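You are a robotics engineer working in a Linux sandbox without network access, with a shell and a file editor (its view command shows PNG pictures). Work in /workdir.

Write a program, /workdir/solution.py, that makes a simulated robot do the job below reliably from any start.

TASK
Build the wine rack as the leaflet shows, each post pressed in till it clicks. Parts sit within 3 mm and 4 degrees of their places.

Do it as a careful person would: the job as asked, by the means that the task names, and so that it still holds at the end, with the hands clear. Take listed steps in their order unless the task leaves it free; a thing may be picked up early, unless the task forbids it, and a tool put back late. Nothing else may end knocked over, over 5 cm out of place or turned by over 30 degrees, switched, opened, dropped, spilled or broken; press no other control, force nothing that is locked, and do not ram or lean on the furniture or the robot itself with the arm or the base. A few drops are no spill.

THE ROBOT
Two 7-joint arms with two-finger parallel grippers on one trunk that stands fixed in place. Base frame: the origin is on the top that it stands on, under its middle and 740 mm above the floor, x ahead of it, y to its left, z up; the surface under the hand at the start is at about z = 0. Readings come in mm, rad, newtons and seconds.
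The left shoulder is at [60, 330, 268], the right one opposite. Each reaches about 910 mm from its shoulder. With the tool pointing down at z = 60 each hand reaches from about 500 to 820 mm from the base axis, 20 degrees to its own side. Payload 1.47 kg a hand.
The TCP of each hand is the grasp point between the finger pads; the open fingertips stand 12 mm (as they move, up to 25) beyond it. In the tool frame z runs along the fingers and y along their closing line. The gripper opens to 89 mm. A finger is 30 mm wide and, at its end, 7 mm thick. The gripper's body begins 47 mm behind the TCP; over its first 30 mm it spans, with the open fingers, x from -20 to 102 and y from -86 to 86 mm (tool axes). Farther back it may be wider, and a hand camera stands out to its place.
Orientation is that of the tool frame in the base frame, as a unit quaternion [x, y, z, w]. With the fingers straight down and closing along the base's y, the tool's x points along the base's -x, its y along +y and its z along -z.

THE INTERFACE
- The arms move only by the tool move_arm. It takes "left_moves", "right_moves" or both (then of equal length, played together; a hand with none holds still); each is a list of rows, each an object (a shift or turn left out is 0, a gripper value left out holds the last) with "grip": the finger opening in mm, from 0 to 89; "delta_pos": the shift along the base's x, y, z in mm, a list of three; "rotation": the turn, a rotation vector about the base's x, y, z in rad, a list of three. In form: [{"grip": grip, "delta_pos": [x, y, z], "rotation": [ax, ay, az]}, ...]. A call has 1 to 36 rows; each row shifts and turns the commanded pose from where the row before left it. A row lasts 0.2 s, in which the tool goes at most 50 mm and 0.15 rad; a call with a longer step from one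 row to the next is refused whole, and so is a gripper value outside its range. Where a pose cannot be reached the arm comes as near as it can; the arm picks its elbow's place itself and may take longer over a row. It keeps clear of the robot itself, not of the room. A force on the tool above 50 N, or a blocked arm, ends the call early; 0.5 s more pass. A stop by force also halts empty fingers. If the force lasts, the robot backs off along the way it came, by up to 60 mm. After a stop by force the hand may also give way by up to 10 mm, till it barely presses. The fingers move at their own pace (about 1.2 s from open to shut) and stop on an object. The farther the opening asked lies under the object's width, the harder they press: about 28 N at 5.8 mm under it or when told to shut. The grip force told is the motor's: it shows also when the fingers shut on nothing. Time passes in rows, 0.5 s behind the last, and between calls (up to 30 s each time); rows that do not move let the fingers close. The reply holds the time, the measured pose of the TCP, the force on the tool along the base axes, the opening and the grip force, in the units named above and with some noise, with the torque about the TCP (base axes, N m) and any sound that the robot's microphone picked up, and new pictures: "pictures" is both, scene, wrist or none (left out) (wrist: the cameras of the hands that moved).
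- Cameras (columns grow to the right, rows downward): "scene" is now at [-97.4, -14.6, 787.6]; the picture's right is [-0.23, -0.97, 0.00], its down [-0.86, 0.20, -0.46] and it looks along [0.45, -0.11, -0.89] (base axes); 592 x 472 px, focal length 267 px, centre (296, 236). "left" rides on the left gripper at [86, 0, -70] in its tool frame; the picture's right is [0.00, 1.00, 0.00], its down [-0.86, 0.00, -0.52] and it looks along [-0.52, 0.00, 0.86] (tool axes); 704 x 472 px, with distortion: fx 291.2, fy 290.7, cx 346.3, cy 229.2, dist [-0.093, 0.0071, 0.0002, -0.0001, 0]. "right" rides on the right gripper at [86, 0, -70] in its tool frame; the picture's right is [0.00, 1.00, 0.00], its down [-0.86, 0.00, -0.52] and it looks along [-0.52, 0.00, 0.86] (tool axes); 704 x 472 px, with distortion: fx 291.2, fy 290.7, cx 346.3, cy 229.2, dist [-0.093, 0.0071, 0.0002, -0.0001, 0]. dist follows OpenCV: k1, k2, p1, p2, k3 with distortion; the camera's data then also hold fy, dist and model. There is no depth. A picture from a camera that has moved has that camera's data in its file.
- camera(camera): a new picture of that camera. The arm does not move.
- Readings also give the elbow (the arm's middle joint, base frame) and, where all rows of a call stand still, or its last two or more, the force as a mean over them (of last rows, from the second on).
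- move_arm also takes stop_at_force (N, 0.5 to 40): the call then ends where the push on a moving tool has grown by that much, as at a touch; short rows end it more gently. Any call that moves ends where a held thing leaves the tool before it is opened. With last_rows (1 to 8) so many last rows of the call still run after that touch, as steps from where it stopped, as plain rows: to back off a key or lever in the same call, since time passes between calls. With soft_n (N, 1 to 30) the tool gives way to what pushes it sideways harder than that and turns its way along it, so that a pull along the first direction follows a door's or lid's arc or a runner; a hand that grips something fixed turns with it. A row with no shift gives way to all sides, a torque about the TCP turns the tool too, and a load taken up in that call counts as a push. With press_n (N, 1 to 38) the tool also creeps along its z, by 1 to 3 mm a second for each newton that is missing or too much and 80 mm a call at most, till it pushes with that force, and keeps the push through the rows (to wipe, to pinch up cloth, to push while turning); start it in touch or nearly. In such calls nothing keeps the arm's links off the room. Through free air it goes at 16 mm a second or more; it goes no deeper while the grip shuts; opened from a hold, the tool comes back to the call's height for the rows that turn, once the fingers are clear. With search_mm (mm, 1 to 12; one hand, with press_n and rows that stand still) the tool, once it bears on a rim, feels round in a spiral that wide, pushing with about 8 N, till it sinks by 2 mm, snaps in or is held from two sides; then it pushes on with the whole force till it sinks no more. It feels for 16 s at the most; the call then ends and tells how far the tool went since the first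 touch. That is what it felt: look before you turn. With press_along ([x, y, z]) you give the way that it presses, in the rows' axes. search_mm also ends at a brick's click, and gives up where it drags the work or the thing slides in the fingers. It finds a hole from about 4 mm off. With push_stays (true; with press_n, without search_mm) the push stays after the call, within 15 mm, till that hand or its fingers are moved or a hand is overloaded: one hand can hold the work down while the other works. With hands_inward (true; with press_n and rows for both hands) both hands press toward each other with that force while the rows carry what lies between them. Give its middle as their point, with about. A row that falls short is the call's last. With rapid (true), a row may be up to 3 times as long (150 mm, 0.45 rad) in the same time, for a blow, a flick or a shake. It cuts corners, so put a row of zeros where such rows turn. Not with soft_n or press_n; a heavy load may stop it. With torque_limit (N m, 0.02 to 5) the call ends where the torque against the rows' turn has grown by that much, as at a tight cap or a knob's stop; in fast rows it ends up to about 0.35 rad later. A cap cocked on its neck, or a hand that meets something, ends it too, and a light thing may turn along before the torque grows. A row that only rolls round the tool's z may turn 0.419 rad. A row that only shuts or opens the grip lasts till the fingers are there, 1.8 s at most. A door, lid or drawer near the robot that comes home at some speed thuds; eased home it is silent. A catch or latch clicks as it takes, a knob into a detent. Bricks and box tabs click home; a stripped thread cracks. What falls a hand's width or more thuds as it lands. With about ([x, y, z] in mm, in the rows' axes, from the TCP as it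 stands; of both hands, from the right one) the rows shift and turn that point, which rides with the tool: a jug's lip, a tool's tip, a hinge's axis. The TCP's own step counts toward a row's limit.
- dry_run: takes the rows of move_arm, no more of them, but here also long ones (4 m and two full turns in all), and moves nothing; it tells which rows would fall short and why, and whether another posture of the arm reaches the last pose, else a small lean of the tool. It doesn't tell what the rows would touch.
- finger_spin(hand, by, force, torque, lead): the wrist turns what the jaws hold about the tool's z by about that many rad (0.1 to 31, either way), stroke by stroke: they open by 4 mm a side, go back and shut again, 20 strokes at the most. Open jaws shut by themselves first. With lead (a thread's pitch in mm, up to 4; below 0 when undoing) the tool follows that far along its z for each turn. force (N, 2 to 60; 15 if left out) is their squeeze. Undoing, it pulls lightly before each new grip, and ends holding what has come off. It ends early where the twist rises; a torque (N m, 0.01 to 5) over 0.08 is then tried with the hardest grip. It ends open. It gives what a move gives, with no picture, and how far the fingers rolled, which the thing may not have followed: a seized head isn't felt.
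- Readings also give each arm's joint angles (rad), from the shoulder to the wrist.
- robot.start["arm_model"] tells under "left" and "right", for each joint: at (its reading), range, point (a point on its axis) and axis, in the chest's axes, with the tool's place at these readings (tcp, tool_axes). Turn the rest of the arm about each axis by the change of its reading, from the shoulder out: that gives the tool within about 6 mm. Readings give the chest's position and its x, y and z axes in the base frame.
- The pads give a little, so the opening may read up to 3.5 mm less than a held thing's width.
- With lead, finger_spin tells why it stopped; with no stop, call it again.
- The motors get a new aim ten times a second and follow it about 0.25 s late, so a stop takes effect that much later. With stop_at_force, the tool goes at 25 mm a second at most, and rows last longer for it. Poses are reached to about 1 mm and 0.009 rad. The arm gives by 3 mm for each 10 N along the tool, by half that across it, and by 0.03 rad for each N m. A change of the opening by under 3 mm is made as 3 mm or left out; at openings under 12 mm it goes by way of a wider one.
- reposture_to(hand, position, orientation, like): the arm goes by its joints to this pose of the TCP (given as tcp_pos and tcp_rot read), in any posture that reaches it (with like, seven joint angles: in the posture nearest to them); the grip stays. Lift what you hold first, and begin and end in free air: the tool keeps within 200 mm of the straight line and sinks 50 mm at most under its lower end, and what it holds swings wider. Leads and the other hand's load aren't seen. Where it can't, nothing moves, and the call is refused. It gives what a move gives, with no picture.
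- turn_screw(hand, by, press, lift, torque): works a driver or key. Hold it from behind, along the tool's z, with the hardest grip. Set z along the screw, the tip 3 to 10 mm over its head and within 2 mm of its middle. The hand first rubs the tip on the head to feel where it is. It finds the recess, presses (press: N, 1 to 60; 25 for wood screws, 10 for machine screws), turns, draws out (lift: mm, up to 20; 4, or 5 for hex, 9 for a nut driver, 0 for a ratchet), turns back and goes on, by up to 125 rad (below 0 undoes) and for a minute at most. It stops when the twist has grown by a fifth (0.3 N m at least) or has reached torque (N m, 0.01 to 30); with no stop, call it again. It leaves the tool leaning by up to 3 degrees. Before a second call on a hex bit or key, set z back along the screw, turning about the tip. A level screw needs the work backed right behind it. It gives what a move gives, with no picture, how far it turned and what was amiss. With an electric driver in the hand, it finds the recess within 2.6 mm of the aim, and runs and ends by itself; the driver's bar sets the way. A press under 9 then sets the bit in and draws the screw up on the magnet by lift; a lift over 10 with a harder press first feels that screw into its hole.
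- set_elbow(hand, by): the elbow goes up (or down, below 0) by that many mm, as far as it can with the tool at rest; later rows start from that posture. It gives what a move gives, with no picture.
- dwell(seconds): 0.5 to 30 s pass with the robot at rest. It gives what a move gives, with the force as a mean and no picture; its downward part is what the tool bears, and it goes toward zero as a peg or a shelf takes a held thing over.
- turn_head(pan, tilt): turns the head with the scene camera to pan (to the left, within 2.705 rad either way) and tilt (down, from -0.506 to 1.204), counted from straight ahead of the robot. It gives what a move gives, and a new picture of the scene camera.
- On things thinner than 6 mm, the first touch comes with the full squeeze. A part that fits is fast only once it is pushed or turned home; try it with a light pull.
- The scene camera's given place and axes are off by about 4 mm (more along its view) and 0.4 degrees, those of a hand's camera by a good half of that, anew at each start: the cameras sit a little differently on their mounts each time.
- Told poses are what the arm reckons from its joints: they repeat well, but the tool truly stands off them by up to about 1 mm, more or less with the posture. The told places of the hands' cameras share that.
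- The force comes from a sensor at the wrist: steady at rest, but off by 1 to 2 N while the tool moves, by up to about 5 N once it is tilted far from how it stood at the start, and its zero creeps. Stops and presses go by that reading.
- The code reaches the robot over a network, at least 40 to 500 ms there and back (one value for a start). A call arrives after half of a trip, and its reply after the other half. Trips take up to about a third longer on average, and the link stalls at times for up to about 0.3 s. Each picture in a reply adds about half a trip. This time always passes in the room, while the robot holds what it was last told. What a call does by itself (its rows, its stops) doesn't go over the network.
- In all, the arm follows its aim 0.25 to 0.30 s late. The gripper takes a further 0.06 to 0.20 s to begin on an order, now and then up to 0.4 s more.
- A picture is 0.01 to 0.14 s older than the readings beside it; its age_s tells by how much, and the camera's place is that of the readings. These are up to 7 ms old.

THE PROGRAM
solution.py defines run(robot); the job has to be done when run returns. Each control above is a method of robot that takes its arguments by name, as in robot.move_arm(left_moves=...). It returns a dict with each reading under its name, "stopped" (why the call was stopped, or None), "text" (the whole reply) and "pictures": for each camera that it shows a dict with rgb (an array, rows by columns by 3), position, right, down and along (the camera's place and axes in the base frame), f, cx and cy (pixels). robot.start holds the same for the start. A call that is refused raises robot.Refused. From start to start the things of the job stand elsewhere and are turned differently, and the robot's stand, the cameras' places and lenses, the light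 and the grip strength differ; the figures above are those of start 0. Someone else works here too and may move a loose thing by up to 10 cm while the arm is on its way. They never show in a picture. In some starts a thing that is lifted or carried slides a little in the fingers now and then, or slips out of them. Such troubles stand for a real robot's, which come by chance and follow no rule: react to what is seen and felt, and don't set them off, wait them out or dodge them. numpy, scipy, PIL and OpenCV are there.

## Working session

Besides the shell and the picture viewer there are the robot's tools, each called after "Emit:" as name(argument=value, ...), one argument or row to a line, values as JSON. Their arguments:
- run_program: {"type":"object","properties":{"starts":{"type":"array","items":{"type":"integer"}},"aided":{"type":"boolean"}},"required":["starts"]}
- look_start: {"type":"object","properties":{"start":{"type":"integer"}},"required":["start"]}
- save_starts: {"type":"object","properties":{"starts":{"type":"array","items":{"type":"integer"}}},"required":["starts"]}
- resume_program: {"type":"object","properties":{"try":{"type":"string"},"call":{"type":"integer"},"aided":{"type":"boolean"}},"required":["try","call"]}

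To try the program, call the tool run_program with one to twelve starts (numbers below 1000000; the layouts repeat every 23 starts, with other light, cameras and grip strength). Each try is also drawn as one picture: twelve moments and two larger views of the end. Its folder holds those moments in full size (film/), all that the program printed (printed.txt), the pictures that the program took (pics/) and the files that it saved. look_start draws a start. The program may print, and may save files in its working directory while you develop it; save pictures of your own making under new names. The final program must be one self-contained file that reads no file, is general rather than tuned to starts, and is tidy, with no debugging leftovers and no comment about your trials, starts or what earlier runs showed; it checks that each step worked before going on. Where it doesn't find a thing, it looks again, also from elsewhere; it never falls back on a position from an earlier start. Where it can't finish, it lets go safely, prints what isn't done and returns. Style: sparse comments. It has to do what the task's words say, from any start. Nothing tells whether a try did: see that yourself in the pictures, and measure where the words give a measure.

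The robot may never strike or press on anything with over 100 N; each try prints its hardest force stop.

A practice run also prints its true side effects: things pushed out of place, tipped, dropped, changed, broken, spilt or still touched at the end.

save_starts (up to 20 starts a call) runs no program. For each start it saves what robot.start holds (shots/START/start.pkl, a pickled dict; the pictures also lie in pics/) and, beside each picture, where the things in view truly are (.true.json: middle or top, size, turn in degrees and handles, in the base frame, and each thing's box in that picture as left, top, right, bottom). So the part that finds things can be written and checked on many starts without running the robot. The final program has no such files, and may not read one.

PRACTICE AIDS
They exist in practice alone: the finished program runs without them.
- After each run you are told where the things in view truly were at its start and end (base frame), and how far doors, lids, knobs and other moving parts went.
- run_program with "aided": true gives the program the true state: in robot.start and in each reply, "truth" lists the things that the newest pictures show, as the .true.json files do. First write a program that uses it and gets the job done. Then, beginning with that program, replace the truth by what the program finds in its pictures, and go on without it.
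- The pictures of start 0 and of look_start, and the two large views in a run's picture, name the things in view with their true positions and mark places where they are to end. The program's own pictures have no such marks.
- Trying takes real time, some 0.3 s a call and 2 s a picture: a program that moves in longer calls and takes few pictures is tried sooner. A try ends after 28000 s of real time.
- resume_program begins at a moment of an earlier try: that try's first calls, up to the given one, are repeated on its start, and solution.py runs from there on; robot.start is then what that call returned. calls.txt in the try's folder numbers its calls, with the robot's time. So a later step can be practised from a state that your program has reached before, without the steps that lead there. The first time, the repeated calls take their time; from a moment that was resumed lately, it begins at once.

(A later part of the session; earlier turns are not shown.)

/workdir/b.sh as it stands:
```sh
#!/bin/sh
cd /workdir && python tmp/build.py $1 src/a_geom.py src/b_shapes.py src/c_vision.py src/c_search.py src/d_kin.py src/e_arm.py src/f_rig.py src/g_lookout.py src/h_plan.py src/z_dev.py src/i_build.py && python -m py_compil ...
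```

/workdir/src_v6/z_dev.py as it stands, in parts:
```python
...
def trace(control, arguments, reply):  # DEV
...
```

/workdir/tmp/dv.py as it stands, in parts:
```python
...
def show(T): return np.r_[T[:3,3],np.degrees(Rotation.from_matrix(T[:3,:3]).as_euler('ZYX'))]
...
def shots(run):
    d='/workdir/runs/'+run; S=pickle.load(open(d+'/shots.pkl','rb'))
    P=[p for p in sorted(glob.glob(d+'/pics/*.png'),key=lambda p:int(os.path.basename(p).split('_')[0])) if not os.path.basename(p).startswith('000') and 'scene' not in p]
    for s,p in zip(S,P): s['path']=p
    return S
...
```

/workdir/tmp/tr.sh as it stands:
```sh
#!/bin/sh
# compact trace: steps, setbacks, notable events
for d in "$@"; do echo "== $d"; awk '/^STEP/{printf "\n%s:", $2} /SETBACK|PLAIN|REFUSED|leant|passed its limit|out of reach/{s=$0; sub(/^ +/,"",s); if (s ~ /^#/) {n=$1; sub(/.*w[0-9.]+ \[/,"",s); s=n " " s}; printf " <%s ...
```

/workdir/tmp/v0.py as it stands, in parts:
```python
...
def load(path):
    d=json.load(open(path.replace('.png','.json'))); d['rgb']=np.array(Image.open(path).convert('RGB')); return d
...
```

```bash
cd /workdir && sh tmp/tr.sh $(ls runs | grep ^030_) | sed 's/SETBACK //g' | sed -E 's/ \| [0-9]+: [lr]( thumb thumb)?( \||$)/ |/g; s/ \| [0-9]+: [lr]( thumb thumb)?( \||$)/ |/g' | cut -c1-700
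```

```text
== 030_start144
 | 4: r | 6: l rack(-4,-0,0.2°) | 10: l | 11: l search | 14: l <the bottle rail slipped out of the left hand> rack(1,-3,-0.2°) | 14: r <the bottle rail slipped out of the right hand> rack(-1,3,0.2°) rack(1,-2,-0.3°) | 16: r rack(2,-2,-0.1°) thumb thumb
== 030_start145
 | 2: r search rack(-0,-7,-3.6°) | 4: r search | 5: r search | 9: l | 13: l |
== 030_start146
 | 1: r search | 4: l search | 5: l search | 9: l | 12: l search | 16: r thumb thumb
== 030_start147
 | 1: r <a neck rail is not where it was> | 4: l <REFUSED [134.68 -69.55 301.76 106.17   0.25 180.  ] [-0.45  0.59  2.12> | 6: r thumb | 8: r search | 12: r | 13: r search |
== 030_start148
 | 4: l | 6: l search | 10: l | 14: l |
== 030_start149
 | 2: r <a bottle rail is not where it was> | 2: l <REFUSED [ 340.11  133.87  322.32  -87.76   -0.21 -180.  ] [ 0.06 -0.52> <REFUSED [ 340.11  133.87  322.32  -87.76   -0.21 -180.  ] [ 0.06 -0.52> | 3: l search | 7: l | 11: l | 15: l <the top bar slipped out of the left hand> |
== 030_start150
 | 1: r rack(-2,-3,-0.7°) | 2: r rack(2,3,0.0°) | 3: l rack(-3,-1,-0.2°) | 5: l thumb | 6: r rack(3,-0,0.3°) search | 10: r search thumb thumb <PLAIN bottle rail> | 11: r rack(1,-2,0.0°) search | 12: r rack(0,-7,0.1°) | 13: r <the neck rail can't be made out in the hand> | 13: rack(-1,3,-0.2°) | 14: r rack(2,3,0.1°) | 15: r search thumb thumb |
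== 030_start151
 | 2: r search rack(-3,-3,1.0°) | 3: r search thumb thumb <PLAIN neck rail> | 4: l search | 5: l | 9: r | 13: r search |
== 030_start152
 | 1: r <the neck rail slipped out of the right hand> | 2: r <a bottle rail is not where it was> | 3: r rack(1,-2,-0.1°) | 6: l search | 8: l <the bottle rail slipped out of the left hand> | 8: l search | 9: l search | 10: l thumb thumb <PLAIN bottle rail> | 10: l search | 15: l thumb thumb | 16: r search thumb thumb
== 030_start153
 | 4: l | 6: l search | 8: l search search | 10: l thumb thumb <PLAIN bottle rail> | 8: r <a top bar is not where it was> rack(-1,3,0.1°) | 8: r rack(-0,-4,0.1°) | 14: r |
== 030_start154
 | 4: r | 5: r search | 9: l | 13: l |
== 030_start155
 | 3: l <a neck rail is not where it was> | 3: l search | 7: l | 11: l | 15: l thumb thumb |
```

View /workdir/runs/030_start145/film.png

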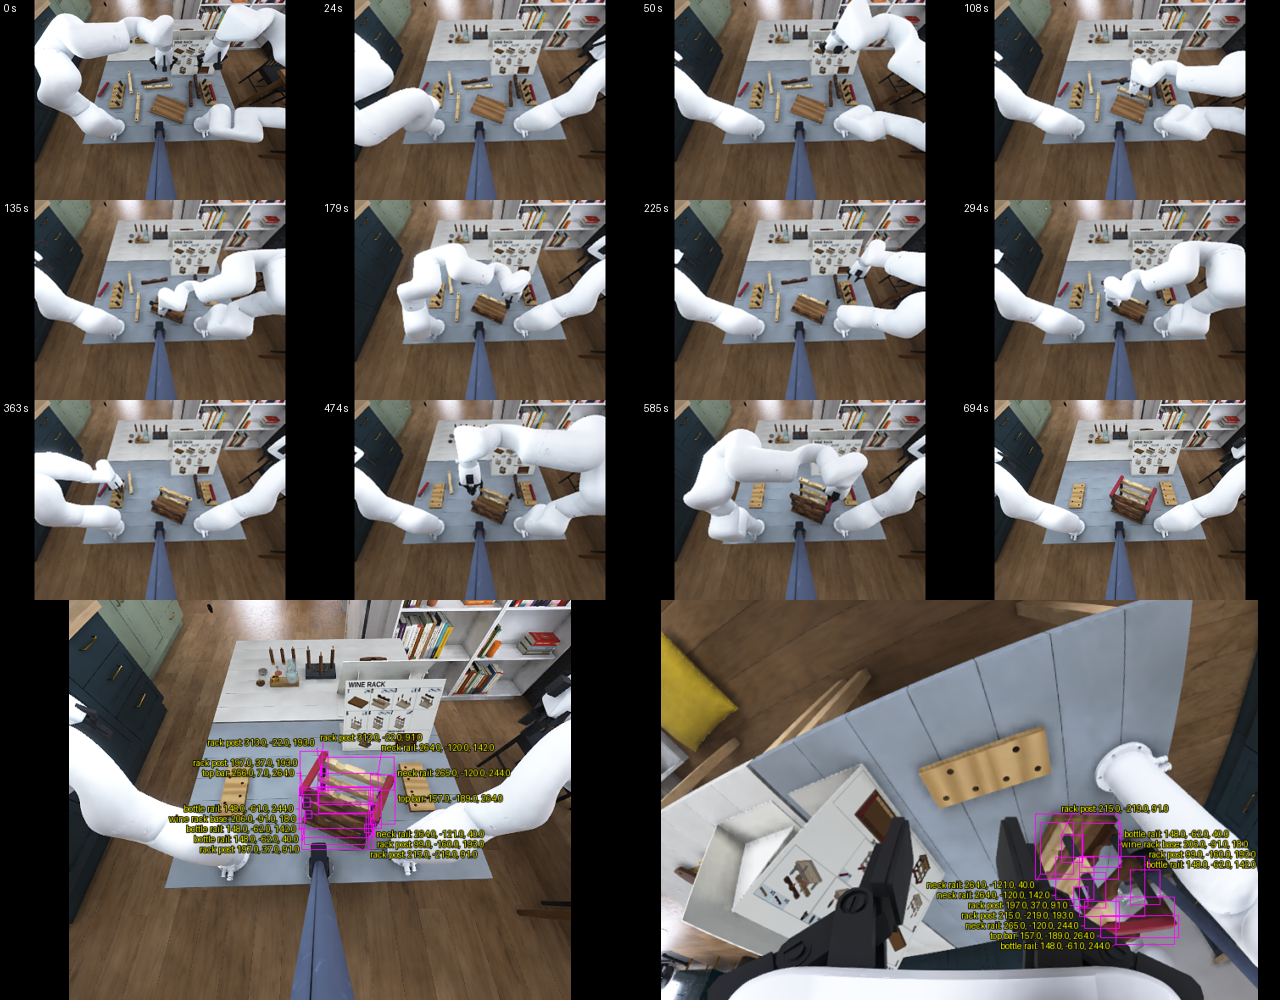

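```bash
cd /workdir && awk '/^STEP 12 /{p=1} /^STEP 14 /{p=0} p' runs/030_start150/trace.txt | grep -v "rep dq\|confirm" | cut -c1-190 | head -70; echo; grep -h "    rack" runs/030_start150/trace.txt | awk '{$1=""; print}' | tr '\n' ';' | cut -c1-2200
```

```text
STEP 12 post call 378
  pick right [ 247.47 -413.8    51.   -178.41    0.     -0.  ] grasp [  0.   0.  20.   0. -15.   0.] 44.0 1.26
   #379 t=545/859 right 1 rows [0 0 0] 44.0  -> [353.0, 67.1, 301.9] F[-0.4, -0.6, 0.1] w43.6 
   #381 t=550/861 right 1 rows [-0.2 -0.  -0. ]   -> [247.3, -413.5, 180.9] F[-0.5, -0.4, -0.1] w43.6 
   #383 t=551/863 right 2 rows [  0.5   0.7 -46.8]   -> [247.3, -412.9, 134.0] F[-0.9, -0.3, -0.3] w43.6 
   #385 t=554/865 right 7 rows [ -0.1  -0.2 -63.1]  {'stop_at_force': 6} -> [247.4, -413.3, 70.9] F[-0.6, -0.6, 0.0] w43.6 
   #386 t=556/866 right 1 rows [0 0 0] 0.0  -> [247.3, -414.1, 71.0] F[-1.3, -3.4, -0.2] w22.0 
   #387 t=557/868 right 3 rows [ 0.  0. 20.]   -> [247.7, -413.0, 91.3] F[-0.5, -0.6, -0.4] w21.6 
   #388 t=559/870 right 4 rows [-0.  -0.  89.9]   -> [247.9, -412.7, 181.6] F[-0.5, -0.6, -0.4] w21.6 
    in hand [ 0.23 -1.38 -0.06 -0.05  0.03  0.09] 0.46 [-1.36 -2.19  0.12  0.11  2.54 -0.38] 0.81 98.0
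    SLID
   #393 t=566/879 right 2 rows [  0.2  -1.1 -49.9]   -> [569.4, 80.3, 272.0] F[-0.3, 0.3, 0.0] w21.6 
    in hand [ 0.02 -0.07  0.02 -0.03 -0.01  0.04] 0.78 [ 0.18 -0.08 -0.02 -0.02 -0.27  0.06] 0.79 99.0
    rack [ 0.22 -6.56 -0.35] 0.1 0.84 387.5
    bearer 8 [-0.06  0.02  0.  ] 0.84 81.0
   #395 t=567/882 right 2 rows [ -0.   -6.3 -37.4]   -> [569.3, 73.6, 234.9] F[0.0, 0.5, -0.1] w21.6 
    in hand [ 0.05 -0.06  0.01 -0.04 -0.01  0.06] 0.78 [ 0.16 -0.06 -0.03 -0.03 -0.17  0.11] 0.79 99.0
    rack [-0.51  0.2  -0.14] -0.05 0.85 391.5
    bearer 8 [-0.01 -0.02  0.  ] 0.86 80.0
   #397 t=568/884 right 1 rows [-0.4  0.2 -6.2]   -> [569.3, 73.5, 228.6] F[-0.5, 0.3, -0.3] w21.6 
   #398 t=571/891 right 11 rows [ -0.1   0.1 -31. ]  {'stop_at_force': 12} -> [569.7, 74.2, 213.1] F[-0.4, 0.1, 1.5] w21.6 ["stopped in row 11 (right hand): the force on the tool changed by 
    down [-1.3  -0.08 -1.38  0.03 -0.36 -0.4 ] [-0.4  0.1  1.5] [] 
   #399 t=574/899 right 12 rows [ -4.1  -3.2 -22. ]   -> [569.4, 73.7, 211.3] F[0.6, 1.0, 21.7] w21.6 ['heard: snap']
      bear 20 20.0 [-0.3 -0.5 -1.8 -0.   0.   0. ] [ 0.6  1.  21.7] ['snap']
   #400 t=576/902 right 3 rows [ 3.8  2.7 20.2]   -> [569.2, 72.8, 211.6] F[0.6, 1.1, 1.0] w21.6 
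    pressed [-0.32 -1.45 -0.11 -0.17  0.22  0.14] [0.6 1.1 1. ] ['snap'] 
   #401 t=577/904 right 1 rows [0 0 0] 44.0  -> [569.2, 72.8, 211.6] F[-0.3, 0.4, 0.0] w43.6 
   #402 t=578/904 right 4 rows [-0.1  0.3 90.1]   -> [569.2, 73.6, 300.9] F[-0.4, 0.5, -0.3] w43.6 
STEP 13 neck rail call 402
  pick right [391.38 277.62  17.99   1.79  -0.    -0.  ] grasp [-25.   0.  13.   0.  -0.   0.] 35.0 3.03
   #403 t=580/905 right 1 rows [0 0 0] 35.0  -> [569.2, 73.5, 300.8] F[-0.1, 0.3, 0.2] w34.4 
   #405 t=582/907 right 1 rows [ 0.2 -0.2  0. ]   -> [366.4, 276.6, 141.2] F[-0.6, -0.4, 0.1] w34.4 
   #407 t=584/909 right 3 rows [ -1.   -4.7 -70.7]   -> [365.7, 272.7, 70.8] F[-0.5, -0.5, 0.1] w34.4 
   #409 t=586/911 right 4 rows [  1.   -0.6 -39.4]  {'stop_at_force': 6} -> [366.4, 271.5, 31.0] F[-0.5, -0.1, 0.3] w34.4 
   #410 t=589/914 right 1 rows [0 0 0] 0.0  -> [367.1, 271.5, 31.3] F[0.7, -0.7, 2.0] w22.0 
   #411 t=590/915 right 3 rows [ 0.  0. 20.]   -> [366.6, 271.0, 50.4] F[-0.5, -0.4, -1.3] w22.0 
   #412 t=592/917 right 4 rows [-0.   0.1 90.1]   -> [366.5, 271.3, 140.2] F[-0.9, -0.4, -1.5] w22.0 
    in hand [ 0.46 -0.1   0.15  0.03 -0.04 -0.  ] 0.31 [ 9.38 -0.9  -6.97 -0.58  0.06 -0.16] 0.41 75.5
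SETBACK the neck rail can't be made out in the hand
   #414 t=594/921 right 4 rows [ 0.  -0.2 79.3]   -> [366.2, 271.5, 219.8] F[-0.6, -0.4, -0.8] w22.0 
STEP 13 neck rail call 414
   #416 t=598/926 right 3 rows [  0.1  -0.5 -50.1]   -> [441.1, -63.7, 315.8] F[-0.6, -0.3, -1.2] w22.0 
    in hand [ 0.46 -0.17  0.15  0.04 -0.03 -0.  ] 0.27 [-0.53 -1.87  1.26 -0.53 -0.25 -0.25] 0.67 102.0
    SLID
    rack [-1.15  2.55  1.89] -0.23 0.82 723.0
    bearer 9 [0. 0. 0.] 0.0 0
    bearer 11 [0. 0. 0.] 0.0 0
   #418 t=600/930 right 2 rows [ -2.    4.5 -33.8]   -> [439.7, -58.7, 282.7] F[-0.7, -0.5, -1.0] w22.0 
    in hand [-0.   -0.15 -0.07  0.    0.05 -0.  ] 0.71 [ 0.14 -0.16 -0.23 -0.03  0.43  0.01] 0.72 102.0
    rack [ 0.14 -0.35 -0.2 ] -0.0 0.82 672.0
    bearer 9 [0. 0. 0.] 0.0 0
    bearer 11 [0. 0. 0.] 0.0 0
   #420 t=601/932 right 1 rows [ 0.  -0.3 -6.4]   -> [439.5, -58.8, 275.9] F[-0.7, -0.1, -0.9] w22.0 
   #421 t=604/939 right 11 rows [ -0.   -0.1 -31. ]  {'stop_at_force': 12} -> [439.3, -58.2, 258.1] F[-0.9, -0.5, 0.4] w22.0 ["stopped in row 10 (right hand): the force on the tool changed b
    down [ 0.02  1.07  0.76 -0.11  0.05 -0.13] [-0.9 -0.5  0.4] [] 
   #422 t=606/941 right 1 rows [0 0 0] 44.0  -> [439.0, -59.3, 258.1] F[-0.7, -0.1, 0.2] w43.6 
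   #423 t=607/942 right 4 rows [-0.3 -0.9 90. ]   -> [438.5, -60.7, 347.9] F[-0.4, -0.2, -0.1] w43.6 
    rack [-0.14  0.56  0.1 ] 0.05 0.81 716.5
    sits [-0.4   0.04  0.27 -0.03  0.23  0.02] 0.92 0.92 159.0

 [-1.9 -2.75 0.23] -0.69 0.66 86.0; [ 1.12 -1.35 -0.35] 0.71 0.84 85.5; [ 0.01 0.9 -0.07] 0.11 0.92 102.0; [ 2.45 3.13 -0.4 ] 0.01 0.93 238.0; [-0.08 0.14 0.03] -0.01 0.87 145.5; [0.58 0.43 0.07] 0.01 0.94 267.0; [-2.75 -0.67 0.81] -0.16 0.9 270.5; [-0.18 0.49 0.08] -0.01 0.92 223.0; [ 0.9 -0.98 -0.15] 0.01 0.92 461.0; [0.08 0.08 0.05] 0.01 0.91 364.5; [-0.39 0.19 -0.56] 0.1 0.9 509.0; [ 0.09 -0.07 0.22] -0.02 0.9 433.5; [ 0.01 -0.19 -0.08] 0.0 0.88 494.5; [ 2.91 -0.45 -0.25] 0.26 0.84 583.0; [-0.52 0.35 0.05] 0.05 0.82 495.5; [-1.71 1.45 -1.21] -0.13 0.9 423.0; [ 0.25 -0.42 0.83] -0.03 0.9 382.5; [-0.34 0.81 -0.2 ] 0.05 0.9 446.0; [-0.62 -1.36 1.08] -0.3 0.92 514.5; [-0.02 -0.23 -0. ] -0.02 0.92 401.5; [ 0.06 0.25 -0.06] 0.06 0.91 565.0; [-0.43 2.3 0.07] 0.17 0.91 409.5; [ 0.13 -0.23 -0.02] -0.04 0.9 461.0; [ 0.87 0.24 -0.78] 0.05 0.9 816.5; [ 0.25 -0.21 0.05] -0.02 0.89 759.5; [-0.47 0.7 0.15] 0.14 0.87 811.5; [ 0.72 -2.46 1.76] 0.03 0.79 713.0; [-0.33 -0.42 -0.45] -0.02 0.81 676.0; [ 1.03 0.69 -1.12] 0.22 0.87 509.5; [ 0.38 -0.01 0.28] -0.07 0.91 413.0; [-0.19 -0.08 -0.48] 0.11 0.86 560.0; [-1.8 0.97 -0.51] -0.02 0.83 834.5; [ 0.11 -0.01 0.1 ] -0.03 0.85 770.0; [ 0.22 -6.56 -0.35] 0.1 0.84 387.5; [-0.51 0.2 -0.14] -0.05 0.85 391.5; [-1.15 2.55 1.89] -0.23 0.82 723.0; [ 0.14 -0.35 -0.2 ] -0.0 0.82 672.0; [-0.14 0.56 0.1 ] 0.05 0.81 716.5; [ 1.91 3. -1.27] 0.15 0.87 755.0; [-0.03 -0.1 -0.03] 0.07 0.85 699.0; [0.6 0.56 0.91] -0.1 0.87 753.0; [ 0.21 -1.41 -1.41] -0.06 0.82 742.0; [ 0.12 -0.03 -0.05] 0.04 0.83 742.5; [-1.01 -0.01 0.61] -0.24 0.84 832.0; [-2.18 -0.23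 1.1 ] -0.14 0.81 745.5; [-0.65 -0.19 0.01] 0.01 0.84 674.0; [0.61 0.05 0.54] -0.03 0.81 846.5;
```

```bash
cd /workdir && grep -v "^   #" runs/030_start150/trace.txt | sed -n 1,34p | cut -c1-210; cd tmp; cat > q7.py <<'E'
from dv import *
for run in sys.argv[1:]:
    S=shots(run); 
    E={s['hand']:s['error'] for s in S}
    print(run,{h:show(e).round(2).tolist() for h,e in E.items()}, sum(1 for s in S if not s['parts']))
E
python q7.py $(ls ../runs | grep ^030_)
```

```text
   leaflet [ 555.76 -359.4     0.     -3.59    0.      0.  ] 0.76
   leaflet [ 548.78 -358.96    0.     -3.59   28.65    0.  ] 0.0
   identify base [463.88   8.83  15.     2.22   0.     0.  ] [462.     7.85  17.99   2.15   0.    -0.  ] [0.46] [0.47] 5 0.99
   identify holder [ 342.5  -443.2    15.      0.36    0.      0.  ] [ 342.55 -414.63    9.   -179.74    0.     -0.  ] [0.52 0.72] [0.52 0.72] 5 0.86
   identify holder [342.61 365.76  15.     0.31   0.     0.  ] [346.46 338.06   8.99   0.19  -0.    -0.  ] [0.56 0.39] [0.39 0.56] 5 0.68
   identify neck rail [491.15 209.5   15.     6.88   0.     0.  ] [486.33 205.83  17.98   6.88   0.    -0.  ] [0.49 0.49 0.44 0.36] [0.45 0.52 0.49] 5 1.0
   identify neck rail [446.41 142.67  15.   175.7    0.     0.  ] [441.87 143.49  17.97 175.4    0.     0.  ] [0.51 0.48 0.37 0.3 ] [0.37 0.48 0.51] 5 0.99
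   identify neck rail [394.54 277.21  15.     2.64   0.     0.  ] [391.13 276.33  17.99   1.66   0.     0.  ] [0.57 0.56 0.34 0.32] [0.35 0.56 0.57] 5 1.0
   identify bottle rail [ 176.47 -125.69   15.    106.05    0.      0.  ] [ 176.94 -124.28   17.97  105.45   -0.01    0.  ] [0.58 0.45 0.36 0.34] [0.36 0.45 0.58] 5 0.94
   identify bottle rail [ 367.35 -202.27   15.    160.65    0.      0.  ] [ 365.11 -196.77   17.99  161.1    -0.      0.  ] [0.52 0.42 0.39 0.33] [0.41 0.42 0.52] 5 0.94
   identify bottle rail [ 390.05 -328.     15.    170.93    0.      0.  ] [ 386.71 -327.93   18.    171.77    0.     -0.  ] [0.61 0.45 0.35 0.26] [0.39 0.45 0.61] 5 0.96
   identify top bar [140.21  54.74  20.    21.79   0.     0.  ] [145.22  55.41  16.31  22.33   0.13   0.68] [0.61 0.33 0.41 0.47] [0.46 0.48 0.6 ] 5 0.99
   identify top bar [ 146.67 -482.58   10.     75.18    0.      0.  ] [ 144.87 -484.28   14.28   75.16    0.21 -178.69] [0.47 0.7  0.47 0.49] [0.47 0.47 0.73] 5 0.96
   identify base [463.88   8.83  15.     2.22   0.     0.  ] [462.79   7.66  18.     1.93  -0.    -0.  ] [0.8] [0.8] 5 1.0
   identify neck rail [491.15 209.5   15.     6.88   0.     0.  ] [487.18 205.95  18.     6.58   0.     0.  ] [0.93 0.84 0.38 0.33] [0.39 0.84 0.93] 5 0.99
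   identify neck rail [446.41 142.67  15.   175.7    0.     0.  ] [443.12 142.93  18.01 174.92  -0.     0.  ] [0.92 0.84 0.36 0.45] [0.46 0.84 0.92] 5 1.0
   identify neck rail [394.54 277.21  15.     2.64   0.     0.  ] [390.9  275.73  17.99   1.66  -0.     0.  ] [0.85 0.77 0.4  0.32] [0.41 0.77 0.85] 5 1.0
   identify bottle rail [ 176.47 -125.69   15.    106.05    0.      0.  ] [ 176.97 -124.4    18.    105.71    0.      0.  ] [0.85 0.65 0.51 0.3 ] [0.51 0.65 0.85] 5 0.96
   identify bottle rail [ 367.35 -202.27   15.    160.65    0.      0.  ] [ 366.24 -200.89   18.01  160.92    0.      0.  ] [0.88 0.68 0.51 0.43] [0.52 0.68 0.88] 5 1.0
   identify bottle rail [ 390.05 -328.     15.    170.93    0.      0.  ] [ 387.98 -327.67   18.03  171.94   -0.     -0.  ] [0.87 0.59 0.3  0.32] [0.32 0.59 0.87] 5 1.0
   identify top bar [140.21  54.74  20.    21.79   0.     0.  ] [142.19  55.15  17.32  22.41   0.2    0.75] [0.87 0.31 0.55 0.62] [0.57 0.63 0.87] 5 0.99
   identify top bar [ 146.67 -482.58   10.     75.18    0.      0.  ] [ 145.87 -484.18   16.56   75.14    0.27 -179.08] [0.49 0.87 0.47 0.55] [0.5  0.58 0.87] 5 0.96
   leaflet [ 551.67 -360.07    0.03   -2.34   28.31   -0.06] 0.83
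STEP 1 neck rail call 38
  pick right [443.01 142.92  18.01 174.92   0.     0.  ] grasp [ 0.  0. 13.  0. -0.  0.] 44.0 1.75
    confirm neck rail [487.01 202.98  17.99   6.78  -0.     0.  ] [-0.12 -2.92 -0.  ] 0.97 0.97 130.5
    confirm neck rail [443.16 139.83  18.   175.06   0.     0.  ] [ 0.16 -3.09 -0.  ] 0.95 0.95 174.5
    confirm neck rail [486.24 201.85  17.99   6.79  -0.     0.  ] [-0.77 -1.14 -0.  ] 0.91 0.91 122.0
    confirm neck rail [441.97 138.99  18.   175.06  -0.     0.  ] [-1.19 -0.84 -0.  ] 0.84 0.84 154.0
    in hand [-0.2  -0.13 -0.01 -0.04 -0.   -0.  ] 0.18 [-1.77 -2.07  0.62 -0.43  0.41 -0.26] 0.88 74.0
    SLID
    in hand [-0.06 -0.09  0.01  0.02 -0.02  0.01] 0.8 [-0.09 -0.09  0.06  0.02 -0.02  0.07] 0.8 73.0
    rack [-1.9  -2.75  0.23] -0.69 0.66 86.0
    in hand [-0.05 -0.08  0.    0.02 -0.02  0.01] 0.8 [-0.06 -0.09  0.05  0.02 -0.01  0.05] 0.8 73.0
030_start144 {'left': [-2.89, 0.91, -3.65, -0.04, 0.06, 0.23], 'right': [-0.36, 0.9, 0.4, 0.2, -0.21, 0.07]} 12
030_start145 {'left': [-2.85, 0.67, -3.15, 0.06, 0.06, 0.17], 'right': [-0.31, 2.45, -0.57, 0.01, -0.09, -0.17]} 12
030_start146 {'left': [-0.12, -0.99, -0.28, 0.16, -0.02, -0.17], 'right': [-0.58, 2.13, -2.52, 0.01, 0.21, -0.0]} 12
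030_start147 {'left': [-1.59, 1.09, 4.05, -0.1, 0.15, 0.11], 'right': [-0.38, 1.83, -1.63, 0.1, -0.01, -0.17]} 12
030_start148 {'left': [-0.74, 2.06, 1.52, -0.18, 0.13, 0.31], 'right': [-0.09, 2.07, -0.11, 0.12, -0.13, -0.25]} 12
030_start149 {'left': [0.1, -1.36, -0.65, -0.06, -0.13, 0.3], 'right': [-1.4, -2.63, -1.11, -0.27, 0.05, 0.13]} 12
030_start150 {'left': [0.51, 2.26, -1.16, 0.1, 0.03, -0.18], 'right': [-4.25, -1.46, -2.74, -0.1, 0.38, -0.04]} 12
030_start151 {'left': [1.63, 2.8, 3.42, 0.15, -0.11, -0.18], 'right': [-1.59, 3.84, 4.08, 0.35, -0.02, -0.11]} 12
030_start152 {'left': [-0.46, 1.89, 0.96, -0.22, 0.15, -0.0], 'right': [-0.39, -2.0, 1.67, -0.06, 0.04, -0.25]} 12
030_start153 {'left': [0.45, 1.77, -0.86, -0.17, -0.12, -0.13], 'right': [-0.1, 1.21, 1.72, -0.13, -0.16, -0.36]} 12
030_start154 {'left': [-0.89, -1.34, -1.78, 0.2, 0.08, -0.09], 'right': [2.3, -0.12, -1.95, -0.12, 0.01, -0.1]} 12
030_start155 {'left': [-0.34, 2.69, -0.69, 0.02, 0.3, -0.29], 'right': [-2.21, 0.99, -3.68, 0.1, -0.1, -0.18]} 12
```

```bash
cd /workdir/tmp && cat > q8.py <<'E'
import glob,re,numpy as np,os
rows=[]
for d in sorted(glob.glob('/workdir/runs/0[23][0-9]_*')):
    if not os.path.exists(d+'/trace.txt') or os.path.basename(d)<'021': continue
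    hand=None; fresh=False; Y={'left':[],'right':[]}
    for l in open(d+'/trace.txt'):
        if l.startswith('  pick'): hand=l.split()[1]; fresh=True
        if l.startswith('    in hand') and fresh:
            fresh=False
            v=[float(x) for x in re.findall(r'-?\d+\.?\d*',l)]
            if v[13]>0.65: Y[hand].append(v[8])
    for h in Y:
        if len(Y[h])>1: rows.append((abs(np.median(Y[h])),np.std(Y[h]),os.path.basename(d),h,len(Y[h])))
rows.sort(reverse=True)
print(len(rows),np.percentile([r[0] for r in rows],[50,75,90,95,99]))
for r in rows[:10]: print('%.2f %.2f'%r[:2],r[2:])
E
python q8.py; cat c3.py | head -40
```

```text
140 [0.5075 0.82   1.07   1.1625 1.5971]
2.07 0.08 ('030_start150', 'right', 14)
1.64 0.15 ('024_start122', 'left', 5)
1.53 0.10 ('030_start144', 'right', 7)
1.45 0.09 ('026_start138', 'right', 18)
1.39 0.01 ('021_start90', 'left', 2)
1.23 0.08 ('021_start90', 'right', 14)
1.21 0.06 ('028_start124', 'left', 8)
1.16 0.11 ('024_start118', 'left', 11)
1.14 0.10 ('028_start124', 'right', 12)
1.14 0.08 ('026_start124', 'left', 7)
from fake import *
import g_lookout; from g_lookout import *
g_lookout.report=c_search.report; g_lookout.show=show
def stock(s,name=None):
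    V=views(name or f'010_start{s}'); L=Lookout(Fake(s)); L.take_stock(V); return V,L
if __name__=='__main__':
  VERB[0]=len(sys.argv)==2
  for s in map(int,sys.argv[1:]):
    t=time.time(); V,L=stock(s,'008_start12' if s==12 else None); T=truth(s); print('==',s,round(time.time()-t),L.missing(),[np.r_[v.lens.error[:3,3],1000*Rotation.from_matrix(v.lens.error[:3,:3]).as_rotvec()] for v in (V[0],V[-1])])
    for k in STOCK:
        P=[p for p in L.parts if p.kind==k]; E=[]
        for p in P:
            q=min([q for q in T if q.kind==k],key=lambda q:np.linalg.norm(q.position-p.position)); E.append(p.position-q.position)
            if k=='top bar': print('     ',show(p.pose),q.tilt)
        print('  ',k,np.array([p.score for p in P]),np.mean(E,0),np.abs(E).max(0))
```

```bash
cd /workdir && python - <<'E'
import json,glob
d=json.load(open('shots/0/pics/000_scene.true.json')); print(d.keys()); print({k:v for k,v in d.items() if k!='things'}); print(d['things'][0]); print(set(k for t in d['things'] for k in t))
E
grep -l "rack \[ *-\?[4-9][0-9]\.\|rack \[ *-\?[0-9.]* *-\?[4-9][0-9]\." runs/*/trace.txt
for d in runs/0[23]*; do [ -f $d/trace.txt ] && awk -v d=$d '/^STEP/{s=$2} /^    down/{dn=$0} /^    search/{ if (s==1||s==2) {print substr(d,6),s,substr(dn,10,48),substr($0,12,48)} }' $d/trace.txt; done | tail -24; for d in runs/0[23]*; do [ -f $d/trace.txt ] && awk '/^STEP/{s=$2} /^    down/{ if (s==1||s==2) n++} END{print n+0}' $d/trace.txt; done | paste -sd+ | bc
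```

```text
dict_keys(['time_s', 'things'])
{'time_s': 0.0}
{'name': 'wine rack base', 'centre': [338.0, -184.0, 18.0], 'size': [270.0, 176.0, 36.0], 'yaw': 58.0, 'tilt': 0, 'foot_top_z': [0.0, 36.0], 'box': [266, 190, 357, 256]}
{'name', 'size', 'box', 'yaw', 'foot_top_z', 'tilt', 'centre'}
runs/016_start1/trace.txt
runs/016_start2/trace.txt
runs/016_start4/trace.txt
023_start109 2 [ -0.22  -0.21 -12.74  -0.19   0.07   0.02] [-0. [-0.97  0.43  0.57  0.06 -0.56  0.25] [-0.5  0.8
023_start110 1 [  0.35   0.67 -15.1    0.21  -0.08   0.08] [-1. [-0.5   1.44 -2.    0.33  0.15  0.19] [ 0.  -0.1
023_start110 2 [ -0.15  -0.47 -12.03  -0.12  -0.07  -0.11] [-0. [-7.26  4.74  1.18  1.59  0.16 -0.34] [ 2.2 -8.9
023_start110 1 [  0.99  -0.61 -12.6    0.31   0.08  -0.14] [-1. [1.36 0.08 0.6  0.54 0.08 0.2 ] [-0.8  0.3  1.4]
024_start115 2 [  0.22  -0.19 -12.03   0.07  -0.01  -0.07] [-0. [-0.26  0.98  2.18  1.4  -0.92  0.42] [-1.   0.4
024_start116 1 [ -0.43  -0.54 -15.27  -0.23  -0.57  -0.29] [ 0. [-0.69  0.74 -7.67 -0.39 -1.95 -0.16] [0.3 0.3 1
024_start116 1 [ -0.43  -0.54 -15.27  -0.23  -0.57  -0.29] [ 0. [ 0.65  5.52  0.73 -0.86 -3.42 -0.59] [-0.7 -0.4
024_start116 1 [ -0.13  -0.27 -13.84   0.24   0.11   0.1 ] [ 0. [ 3.31 -1.56  3.26  0.65 -0.71 -0.19] [ 2.2 -6. 
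024_start118 2 [ -0.29   0.69 -12.43  -0.02  -0.2    0.01] [ 0. [-6.01 -4.78  0.79  1.36  0.16 -0.18] [3.4 1.6 6
024_start119 1 [ -0.09  -0.03 -11.63  -0.19   0.03   0.01] [-0. [-5.72  5.16  4.77 -3.72  0.06  0.17] [-0.5  2.5
024_start119 2 [  0.52  -0.42 -11.69  -0.06  -0.08  -0.16] [-0. [-0.41  0.09  0.31  0.2  -0.11  0.1 ] [-0.7  0.6
026_start129 1 [ -0.48   0.34 -13.27   0.03   0.15  -0.01] [-0. [-4.69  0.89  0.85  0.51  0.24  0.56] [ 0.  -8.7
026_start129 2 [ -0.1    0.06 -12.71   0.09   0.13  -0.09] [-0. [-1.2  -0.3   0.49  0.09  0.13 -0.09] [-0.6 -1.2
026_start131 1 [  0.18  -0.08 -12.41  -0.06   0.01   0.04] [ 0. [ 0.77  5.53  4.59 -2.13 -0.15  0.48] [2.6 0.  7
026_start134 1 [  0.2   -0.06 -12.57   0.1   -0.06  -0.24] [-0. [0.53 0.72 4.13 0.32 0.26 0.24] [4.5 0.9 6.5] []
027_start131 2 [ -0.04  -0.2  -12.17  -0.11   0.09  -0.33] [-0. [-0.56  0.04  0.73 -0.17 -0.52 -0.06] [ 0.3 -0.5
027_start136 1 [ -0.24   0.02 -12.88   0.2   -0.06   0.08] [ 0. [ 3.11  5.75  1.52 -1.21 -0.25  0.62] [ 0.1 -0.7
028_start126 1 [ -0.56   0.23 -11.99   0.07  -0.19  -0.01] [-0. [ 1.11 -3.9   3.22 -1.39  0.68 -0.6 ] [ 2.6 -3.7
028_start131 1 [  0.07   0.58 -11.93   0.11   0.29   0.17] [ 0. [-5.34  1.06  3.59  3.64  0.47  0.33] [ 0.8 -1.2
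028_start131 2 [ -0.25  -0.02 -12.08   0.     0.11   0.13] [ 0. [-1.27  0.42  0.52  0.   -0.39  0.04] [ 0.3 -0.5
029_start142 2 [ -0.4    0.07 -11.35  -0.05   0.05  -0.09] [-0. [-7.68  5.06  2.45 -2.19  0.56 -0.01] [-7.4 -9.6
030_start145 2 [  0.3   -0.1  -12.37  -0.21  -0.07  -0.26] [-0. [-1.52  5.32  1.74  3.61 -0.49  0.14] [-0.8 -0.9
030_start146 1 [ -3.34   1.29 -13.26   0.31   0.07  -0.03] [-0. [-1.23 -1.28  0.88 -0.05 -0.06  0.04] [ 0.2 -2. 
030_start151 2 [ -0.39   0.18 -11.65   0.04  -0.1   -0.02] [ 0. [-4.45 -3.22  0.86 -0.69  0.24 -0.33] [ 3.8 -4.3bash: bc: command not found
```

```bash
cd /workdir/tmp && cat > q9.py <<'E'
import glob,re,numpy as np,os,collections
np.set_printoptions(precision=2,suppress=True,linewidth=170)
N=collections.Counter(); S=collections.defaultdict(list)
def nums(l): return np.array([float(x) for x in re.findall(r'-?\d+\.?\d*',l)])
for d in sorted(glob.glob('/workdir/runs/0[23][0-9]_*')):
    if not os.path.exists(d+'/trace.txt') or os.path.basename(d)<'021': continue
    for l in open(d+'/trace.txt'):
        if l.startswith('STEP'): s=int(l.split()[1]); g='post1' if 3<=s<=6 else 'post2' if 9<=s<=12 else 'rail0' if s<3 else 'rail1' if s<9 else 'rail2' if s<15 else 'bar'
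        if l.startswith('  pick'): gr=nums(l)[6:12]
        if l.startswith('    down'): dn=nums(l)[:6]; N[g]+=1
        if l.startswith('    search'): S[g].append((os.path.basename(d),dn,nums(l)[:6],gr))
for g in N:
    D=np.array([np.linalg.norm((b-a)[:2]) for _,a,b,_ in S[g]]); H=np.array([a[2] for _,a,b,_ in S[g]])
    print(g,N[g],len(S[g]),'lateral',np.percentile(D,[25,50,75,90,100]),'>2.5:',(D>2.5).sum(),'height',np.percentile(H,[0,25,50,75,100]))
for g in ('rail1','rail2'):
  for r,a,b,gr in S[g][-14:]: print(g,r,a[:3],b,gr[[0,4]])
E
python q9.py; grep "    search\|^STEP\|    rack" ../runs/030_start152/trace.txt | cut -c1-75 | awk '/^STEP/{printf "\n%s:",$2} /search/{printf " %s",$0} /rack/{gsub(/[][]/," "); printf " (%.1f,%.1f)",$2,$3}' | cut -c1-230
```

```text
rail0 152 31 lateral [1.21 3.33 5.68 7.66 8.83] >2.5: 16 height [-15.27 -13.03 -12.41 -12.01  -8.25]
post1 299 62 lateral [0.91 1.58 2.34 3.93 5.69] >2.5: 15 height [-13.78 -12.67 -12.23 -11.93 -10.6 ]
rail1 162 28 lateral [1.2  1.86 2.85 4.16 7.45] >2.5: 9 height [-14.54 -13.08 -12.45 -11.69  -5.38]
post2 303 42 lateral [1.19 1.69 2.59 3.49 7.22] >2.5: 11 height [-13.93 -12.45 -12.21 -11.77 -10.37]
rail2 124 23 lateral [1.05 1.79 2.46 2.98 5.39] >2.5: 6 height [-15.51 -13.54 -12.87 -11.82  -8.15]
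bar 117 17 lateral [1.86 2.52 4.91 5.88 7.76] >2.5: 9 height [-14.88 -13.29 -12.77 -11.51  -4.28]
rail1 024_start118 [-0.09 -0.66 -5.68] [ 0.58 -0.99 -0.08  0.69  0.13  0.41] [-25.   0.]
rail1 026_start129 [  6.36   1.37 -11.49] [-0.99  0.13 -0.03 -0.04  0.36  0.63] [25. 30.]
rail1 026_start132 [  0.24  -0.14 -12.26] [-0.76  1.38  1.14  2.19  0.07 -0.25] [ 0. -0.]
rail1 026_start134 [ -0.03   0.07 -12.43] [-1.02 -1.52  0.77 -0.31  0.3  -0.44] [ 0. -0.]
rail1 026_start135 [  0.52   0.31 -12.37] [-0.75  0.28  0.93  0.11 -0.54 -0.06] [ 0. -0.]
rail1 027_start131 [  0.72  -0.07 -11.73] [-1.29  1.94  1.78  1.02  0.02 -0.28] [-25.  -0.]
rail1 027_start136 [ -0.71  -0.94 -13.27] [-0.59 -0.   -0.67  0.08 -0.08 -0.2 ] [ 0. -0.]
rail1 028_start136 [  0.05  -1.01 -12.81] [-0.14  1.04  0.19 -0.01 -0.6  -0.02] [-55.  -0.]
rail1 029_start139 [ 0.29 -0.58 -7.86] [ 1.19 -1.22  0.14  0.02 -3.32 -0.46] [ 0. -0.]
rail1 029_start140 [  0.59  -0.93 -13.03] [ 1.11  1.89  0.28  0.62 -0.2   0.13] [-55.  -0.]
rail1 030_start147 [  0.07  -0.42 -11.56] [-0.07 -0.07  0.44 -0.06 -0.31  0.02] [ 0. -0.]
rail1 030_start152 [ -0.04   1.19 -11.84] [-3.45 -3.71  0.66 -0.48 -0.12 -1.44] [-25.  -0.]
rail1 030_start153 [ 0.2  -0.73 -5.38] [-2.69 -0.05 -5.18  0.14  0.66  0.03] [ 0. -0.]
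rail1 030_start153 [ 0.2  -0.73 -5.38] [-3.4   2.58 -4.77 -0.5   1.01  0.49] [ 0. -0.]
rail2 023_start110 [ -0.08  -0.82 -14.12] [ 0.34  0.09 -0.82 -0.09  0.1   0.  ] [ 0. -0.]
rail2 023_start93 [  0.02  -1.16 -11.93] [-1.74 -1.77  0.37  1.56  0.42 -0.23] [ 0. -0.]
rail2 024_start115 [  0.66  -0.21 -13.69] [-1.3  -0.1   0.41 -0.15 -0.31 -0.33] [ 0. -0.]
rail2 026_start126 [ -0.33   0.83 -11.12] [-2.25 -1.53  0.89 -1.31  0.46 -0.19] [ 0. -0.]
rail2 026_start132 [  0.45   0.66 -11.14] [-2.    0.13  1.06  0.14 -0.06  0.08] [ 0. -0.]
rail2 027_start124 [  0.63  -0.91 -14.18] [-0.94 -1.37 -0.88  1.09  0.4  -0.31] [ 0. -0.]
rail2 028_start126 [  0.78   0.39 -13.61] [-2.29  0.24  0.59 -0.    0.13  0.11] [ 0. -0.]
rail2 028_start135 [  0.31   0.2  -11.71] [0.75 0.6  0.59 0.91 0.24 0.29] [ 0. -0.]
rail2 028_start136 [  6.49   1.01 -12.87] [  4.87   0.67 -13.36  -0.67   1.62  -0.38] [25. -0.]
rail2 028_start136 [  6.49   1.01 -12.87] [  4.75   0.59 -12.05   0.3    1.55  -0.58] [25. -0.]
rail2 029_start136 [  0.11  -1.52 -13.91] [-0.74 -1.77 -0.2   0.04 -0.78 -0.45] [-90.   0.]
rail2 029_start139 [ -0.33   0.52 -11.18] [-2.72  0.91  0.53 -1.37  0.54 -0.19] [-25.   0.]
rail2 030_start147 [  0.12  -0.14 -12.94] [ 0.92  0.49  0.36 -0.01  0.12 -0.01] [ 0. -0.]
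rail2 030_start151 [  0.03   0.81 -12.56] [-1.03  0.11 -0.26  1.    0.11 -0.08] [ 0. -0.]

1: (-0.2,1.0)
1: (-0.5,-1.5) (0.0,-0.7) (0.3,1.0)
2: (0.7,0.7)
2: (-0.7,0.0) (0.4,-0.1) (-0.4,0.3)
3: (0.9,-2.4) (-1.0,-0.4)
4: (1.2,1.2) (-0.2,-0.1)
5: (-1.2,0.2) (-0.2,-0.3)
6: (0.0,1.8) (0.0,-0.6)     search [-0.17  1.02  0.43 -0.09  0.25  0.59] [-0.1  0.5  1.9] ['snap'] 
7: (-0.6,-0.2) (0.1,-0.2) (0.4,0.1)
8: (1.0,0.2) (-1.0,0.6)
8: (0.9,-0.1) (-0.5,0.2)     search [-3.45 -3.71  0.66 -0.48 -0.12 -1.44] [ 0.6 -3.   7.4] [] ['the  (-0.8,-2.2)
9: (-0.8,-1.3) (-0.2,-0.1)     search [-0.01 -1.02 -1.27 -0.28  0.59 -0.48] [ 0.4 -2.6  8.1] [] ['the 
10: (0.8,0.7) (-0.2,0.1) (0.7,-0.1)
11: (-0.7,-0.1) (0.0,-0.1)
8:
8: (0.2,0.9) (0.4,-0.7) (0.2,0.3)
10: (-0.2,-0.7) (0.0,0.1)     search [ 0.41  0.71  1.08  0.03 -0.2  -0.16] [-0.3  1.1  1.1] ['snap'] 
12: (-0.2,0.0) (0.1,0.6)
13: (-0.4,-0.8) (-0.2,0.0) (0.3,-0.4)
14: (0.2,-0.2) (-0.1,-0.1) (0.6,-0.2)
15: (-1.1,0.9) (-0.1,-0.4) (0.2,0.4)
16: (-0.2,0.1) (0.1,0.1)     search [ 2.32  0.94 -0.06  0.19  1.14  0.28] [ 0.3 -0.6 -0.1] [] ['the  (0.1,0.1)
```

```bash
cd /workdir; ./b.sh
```

```text
2228 solution.py
```

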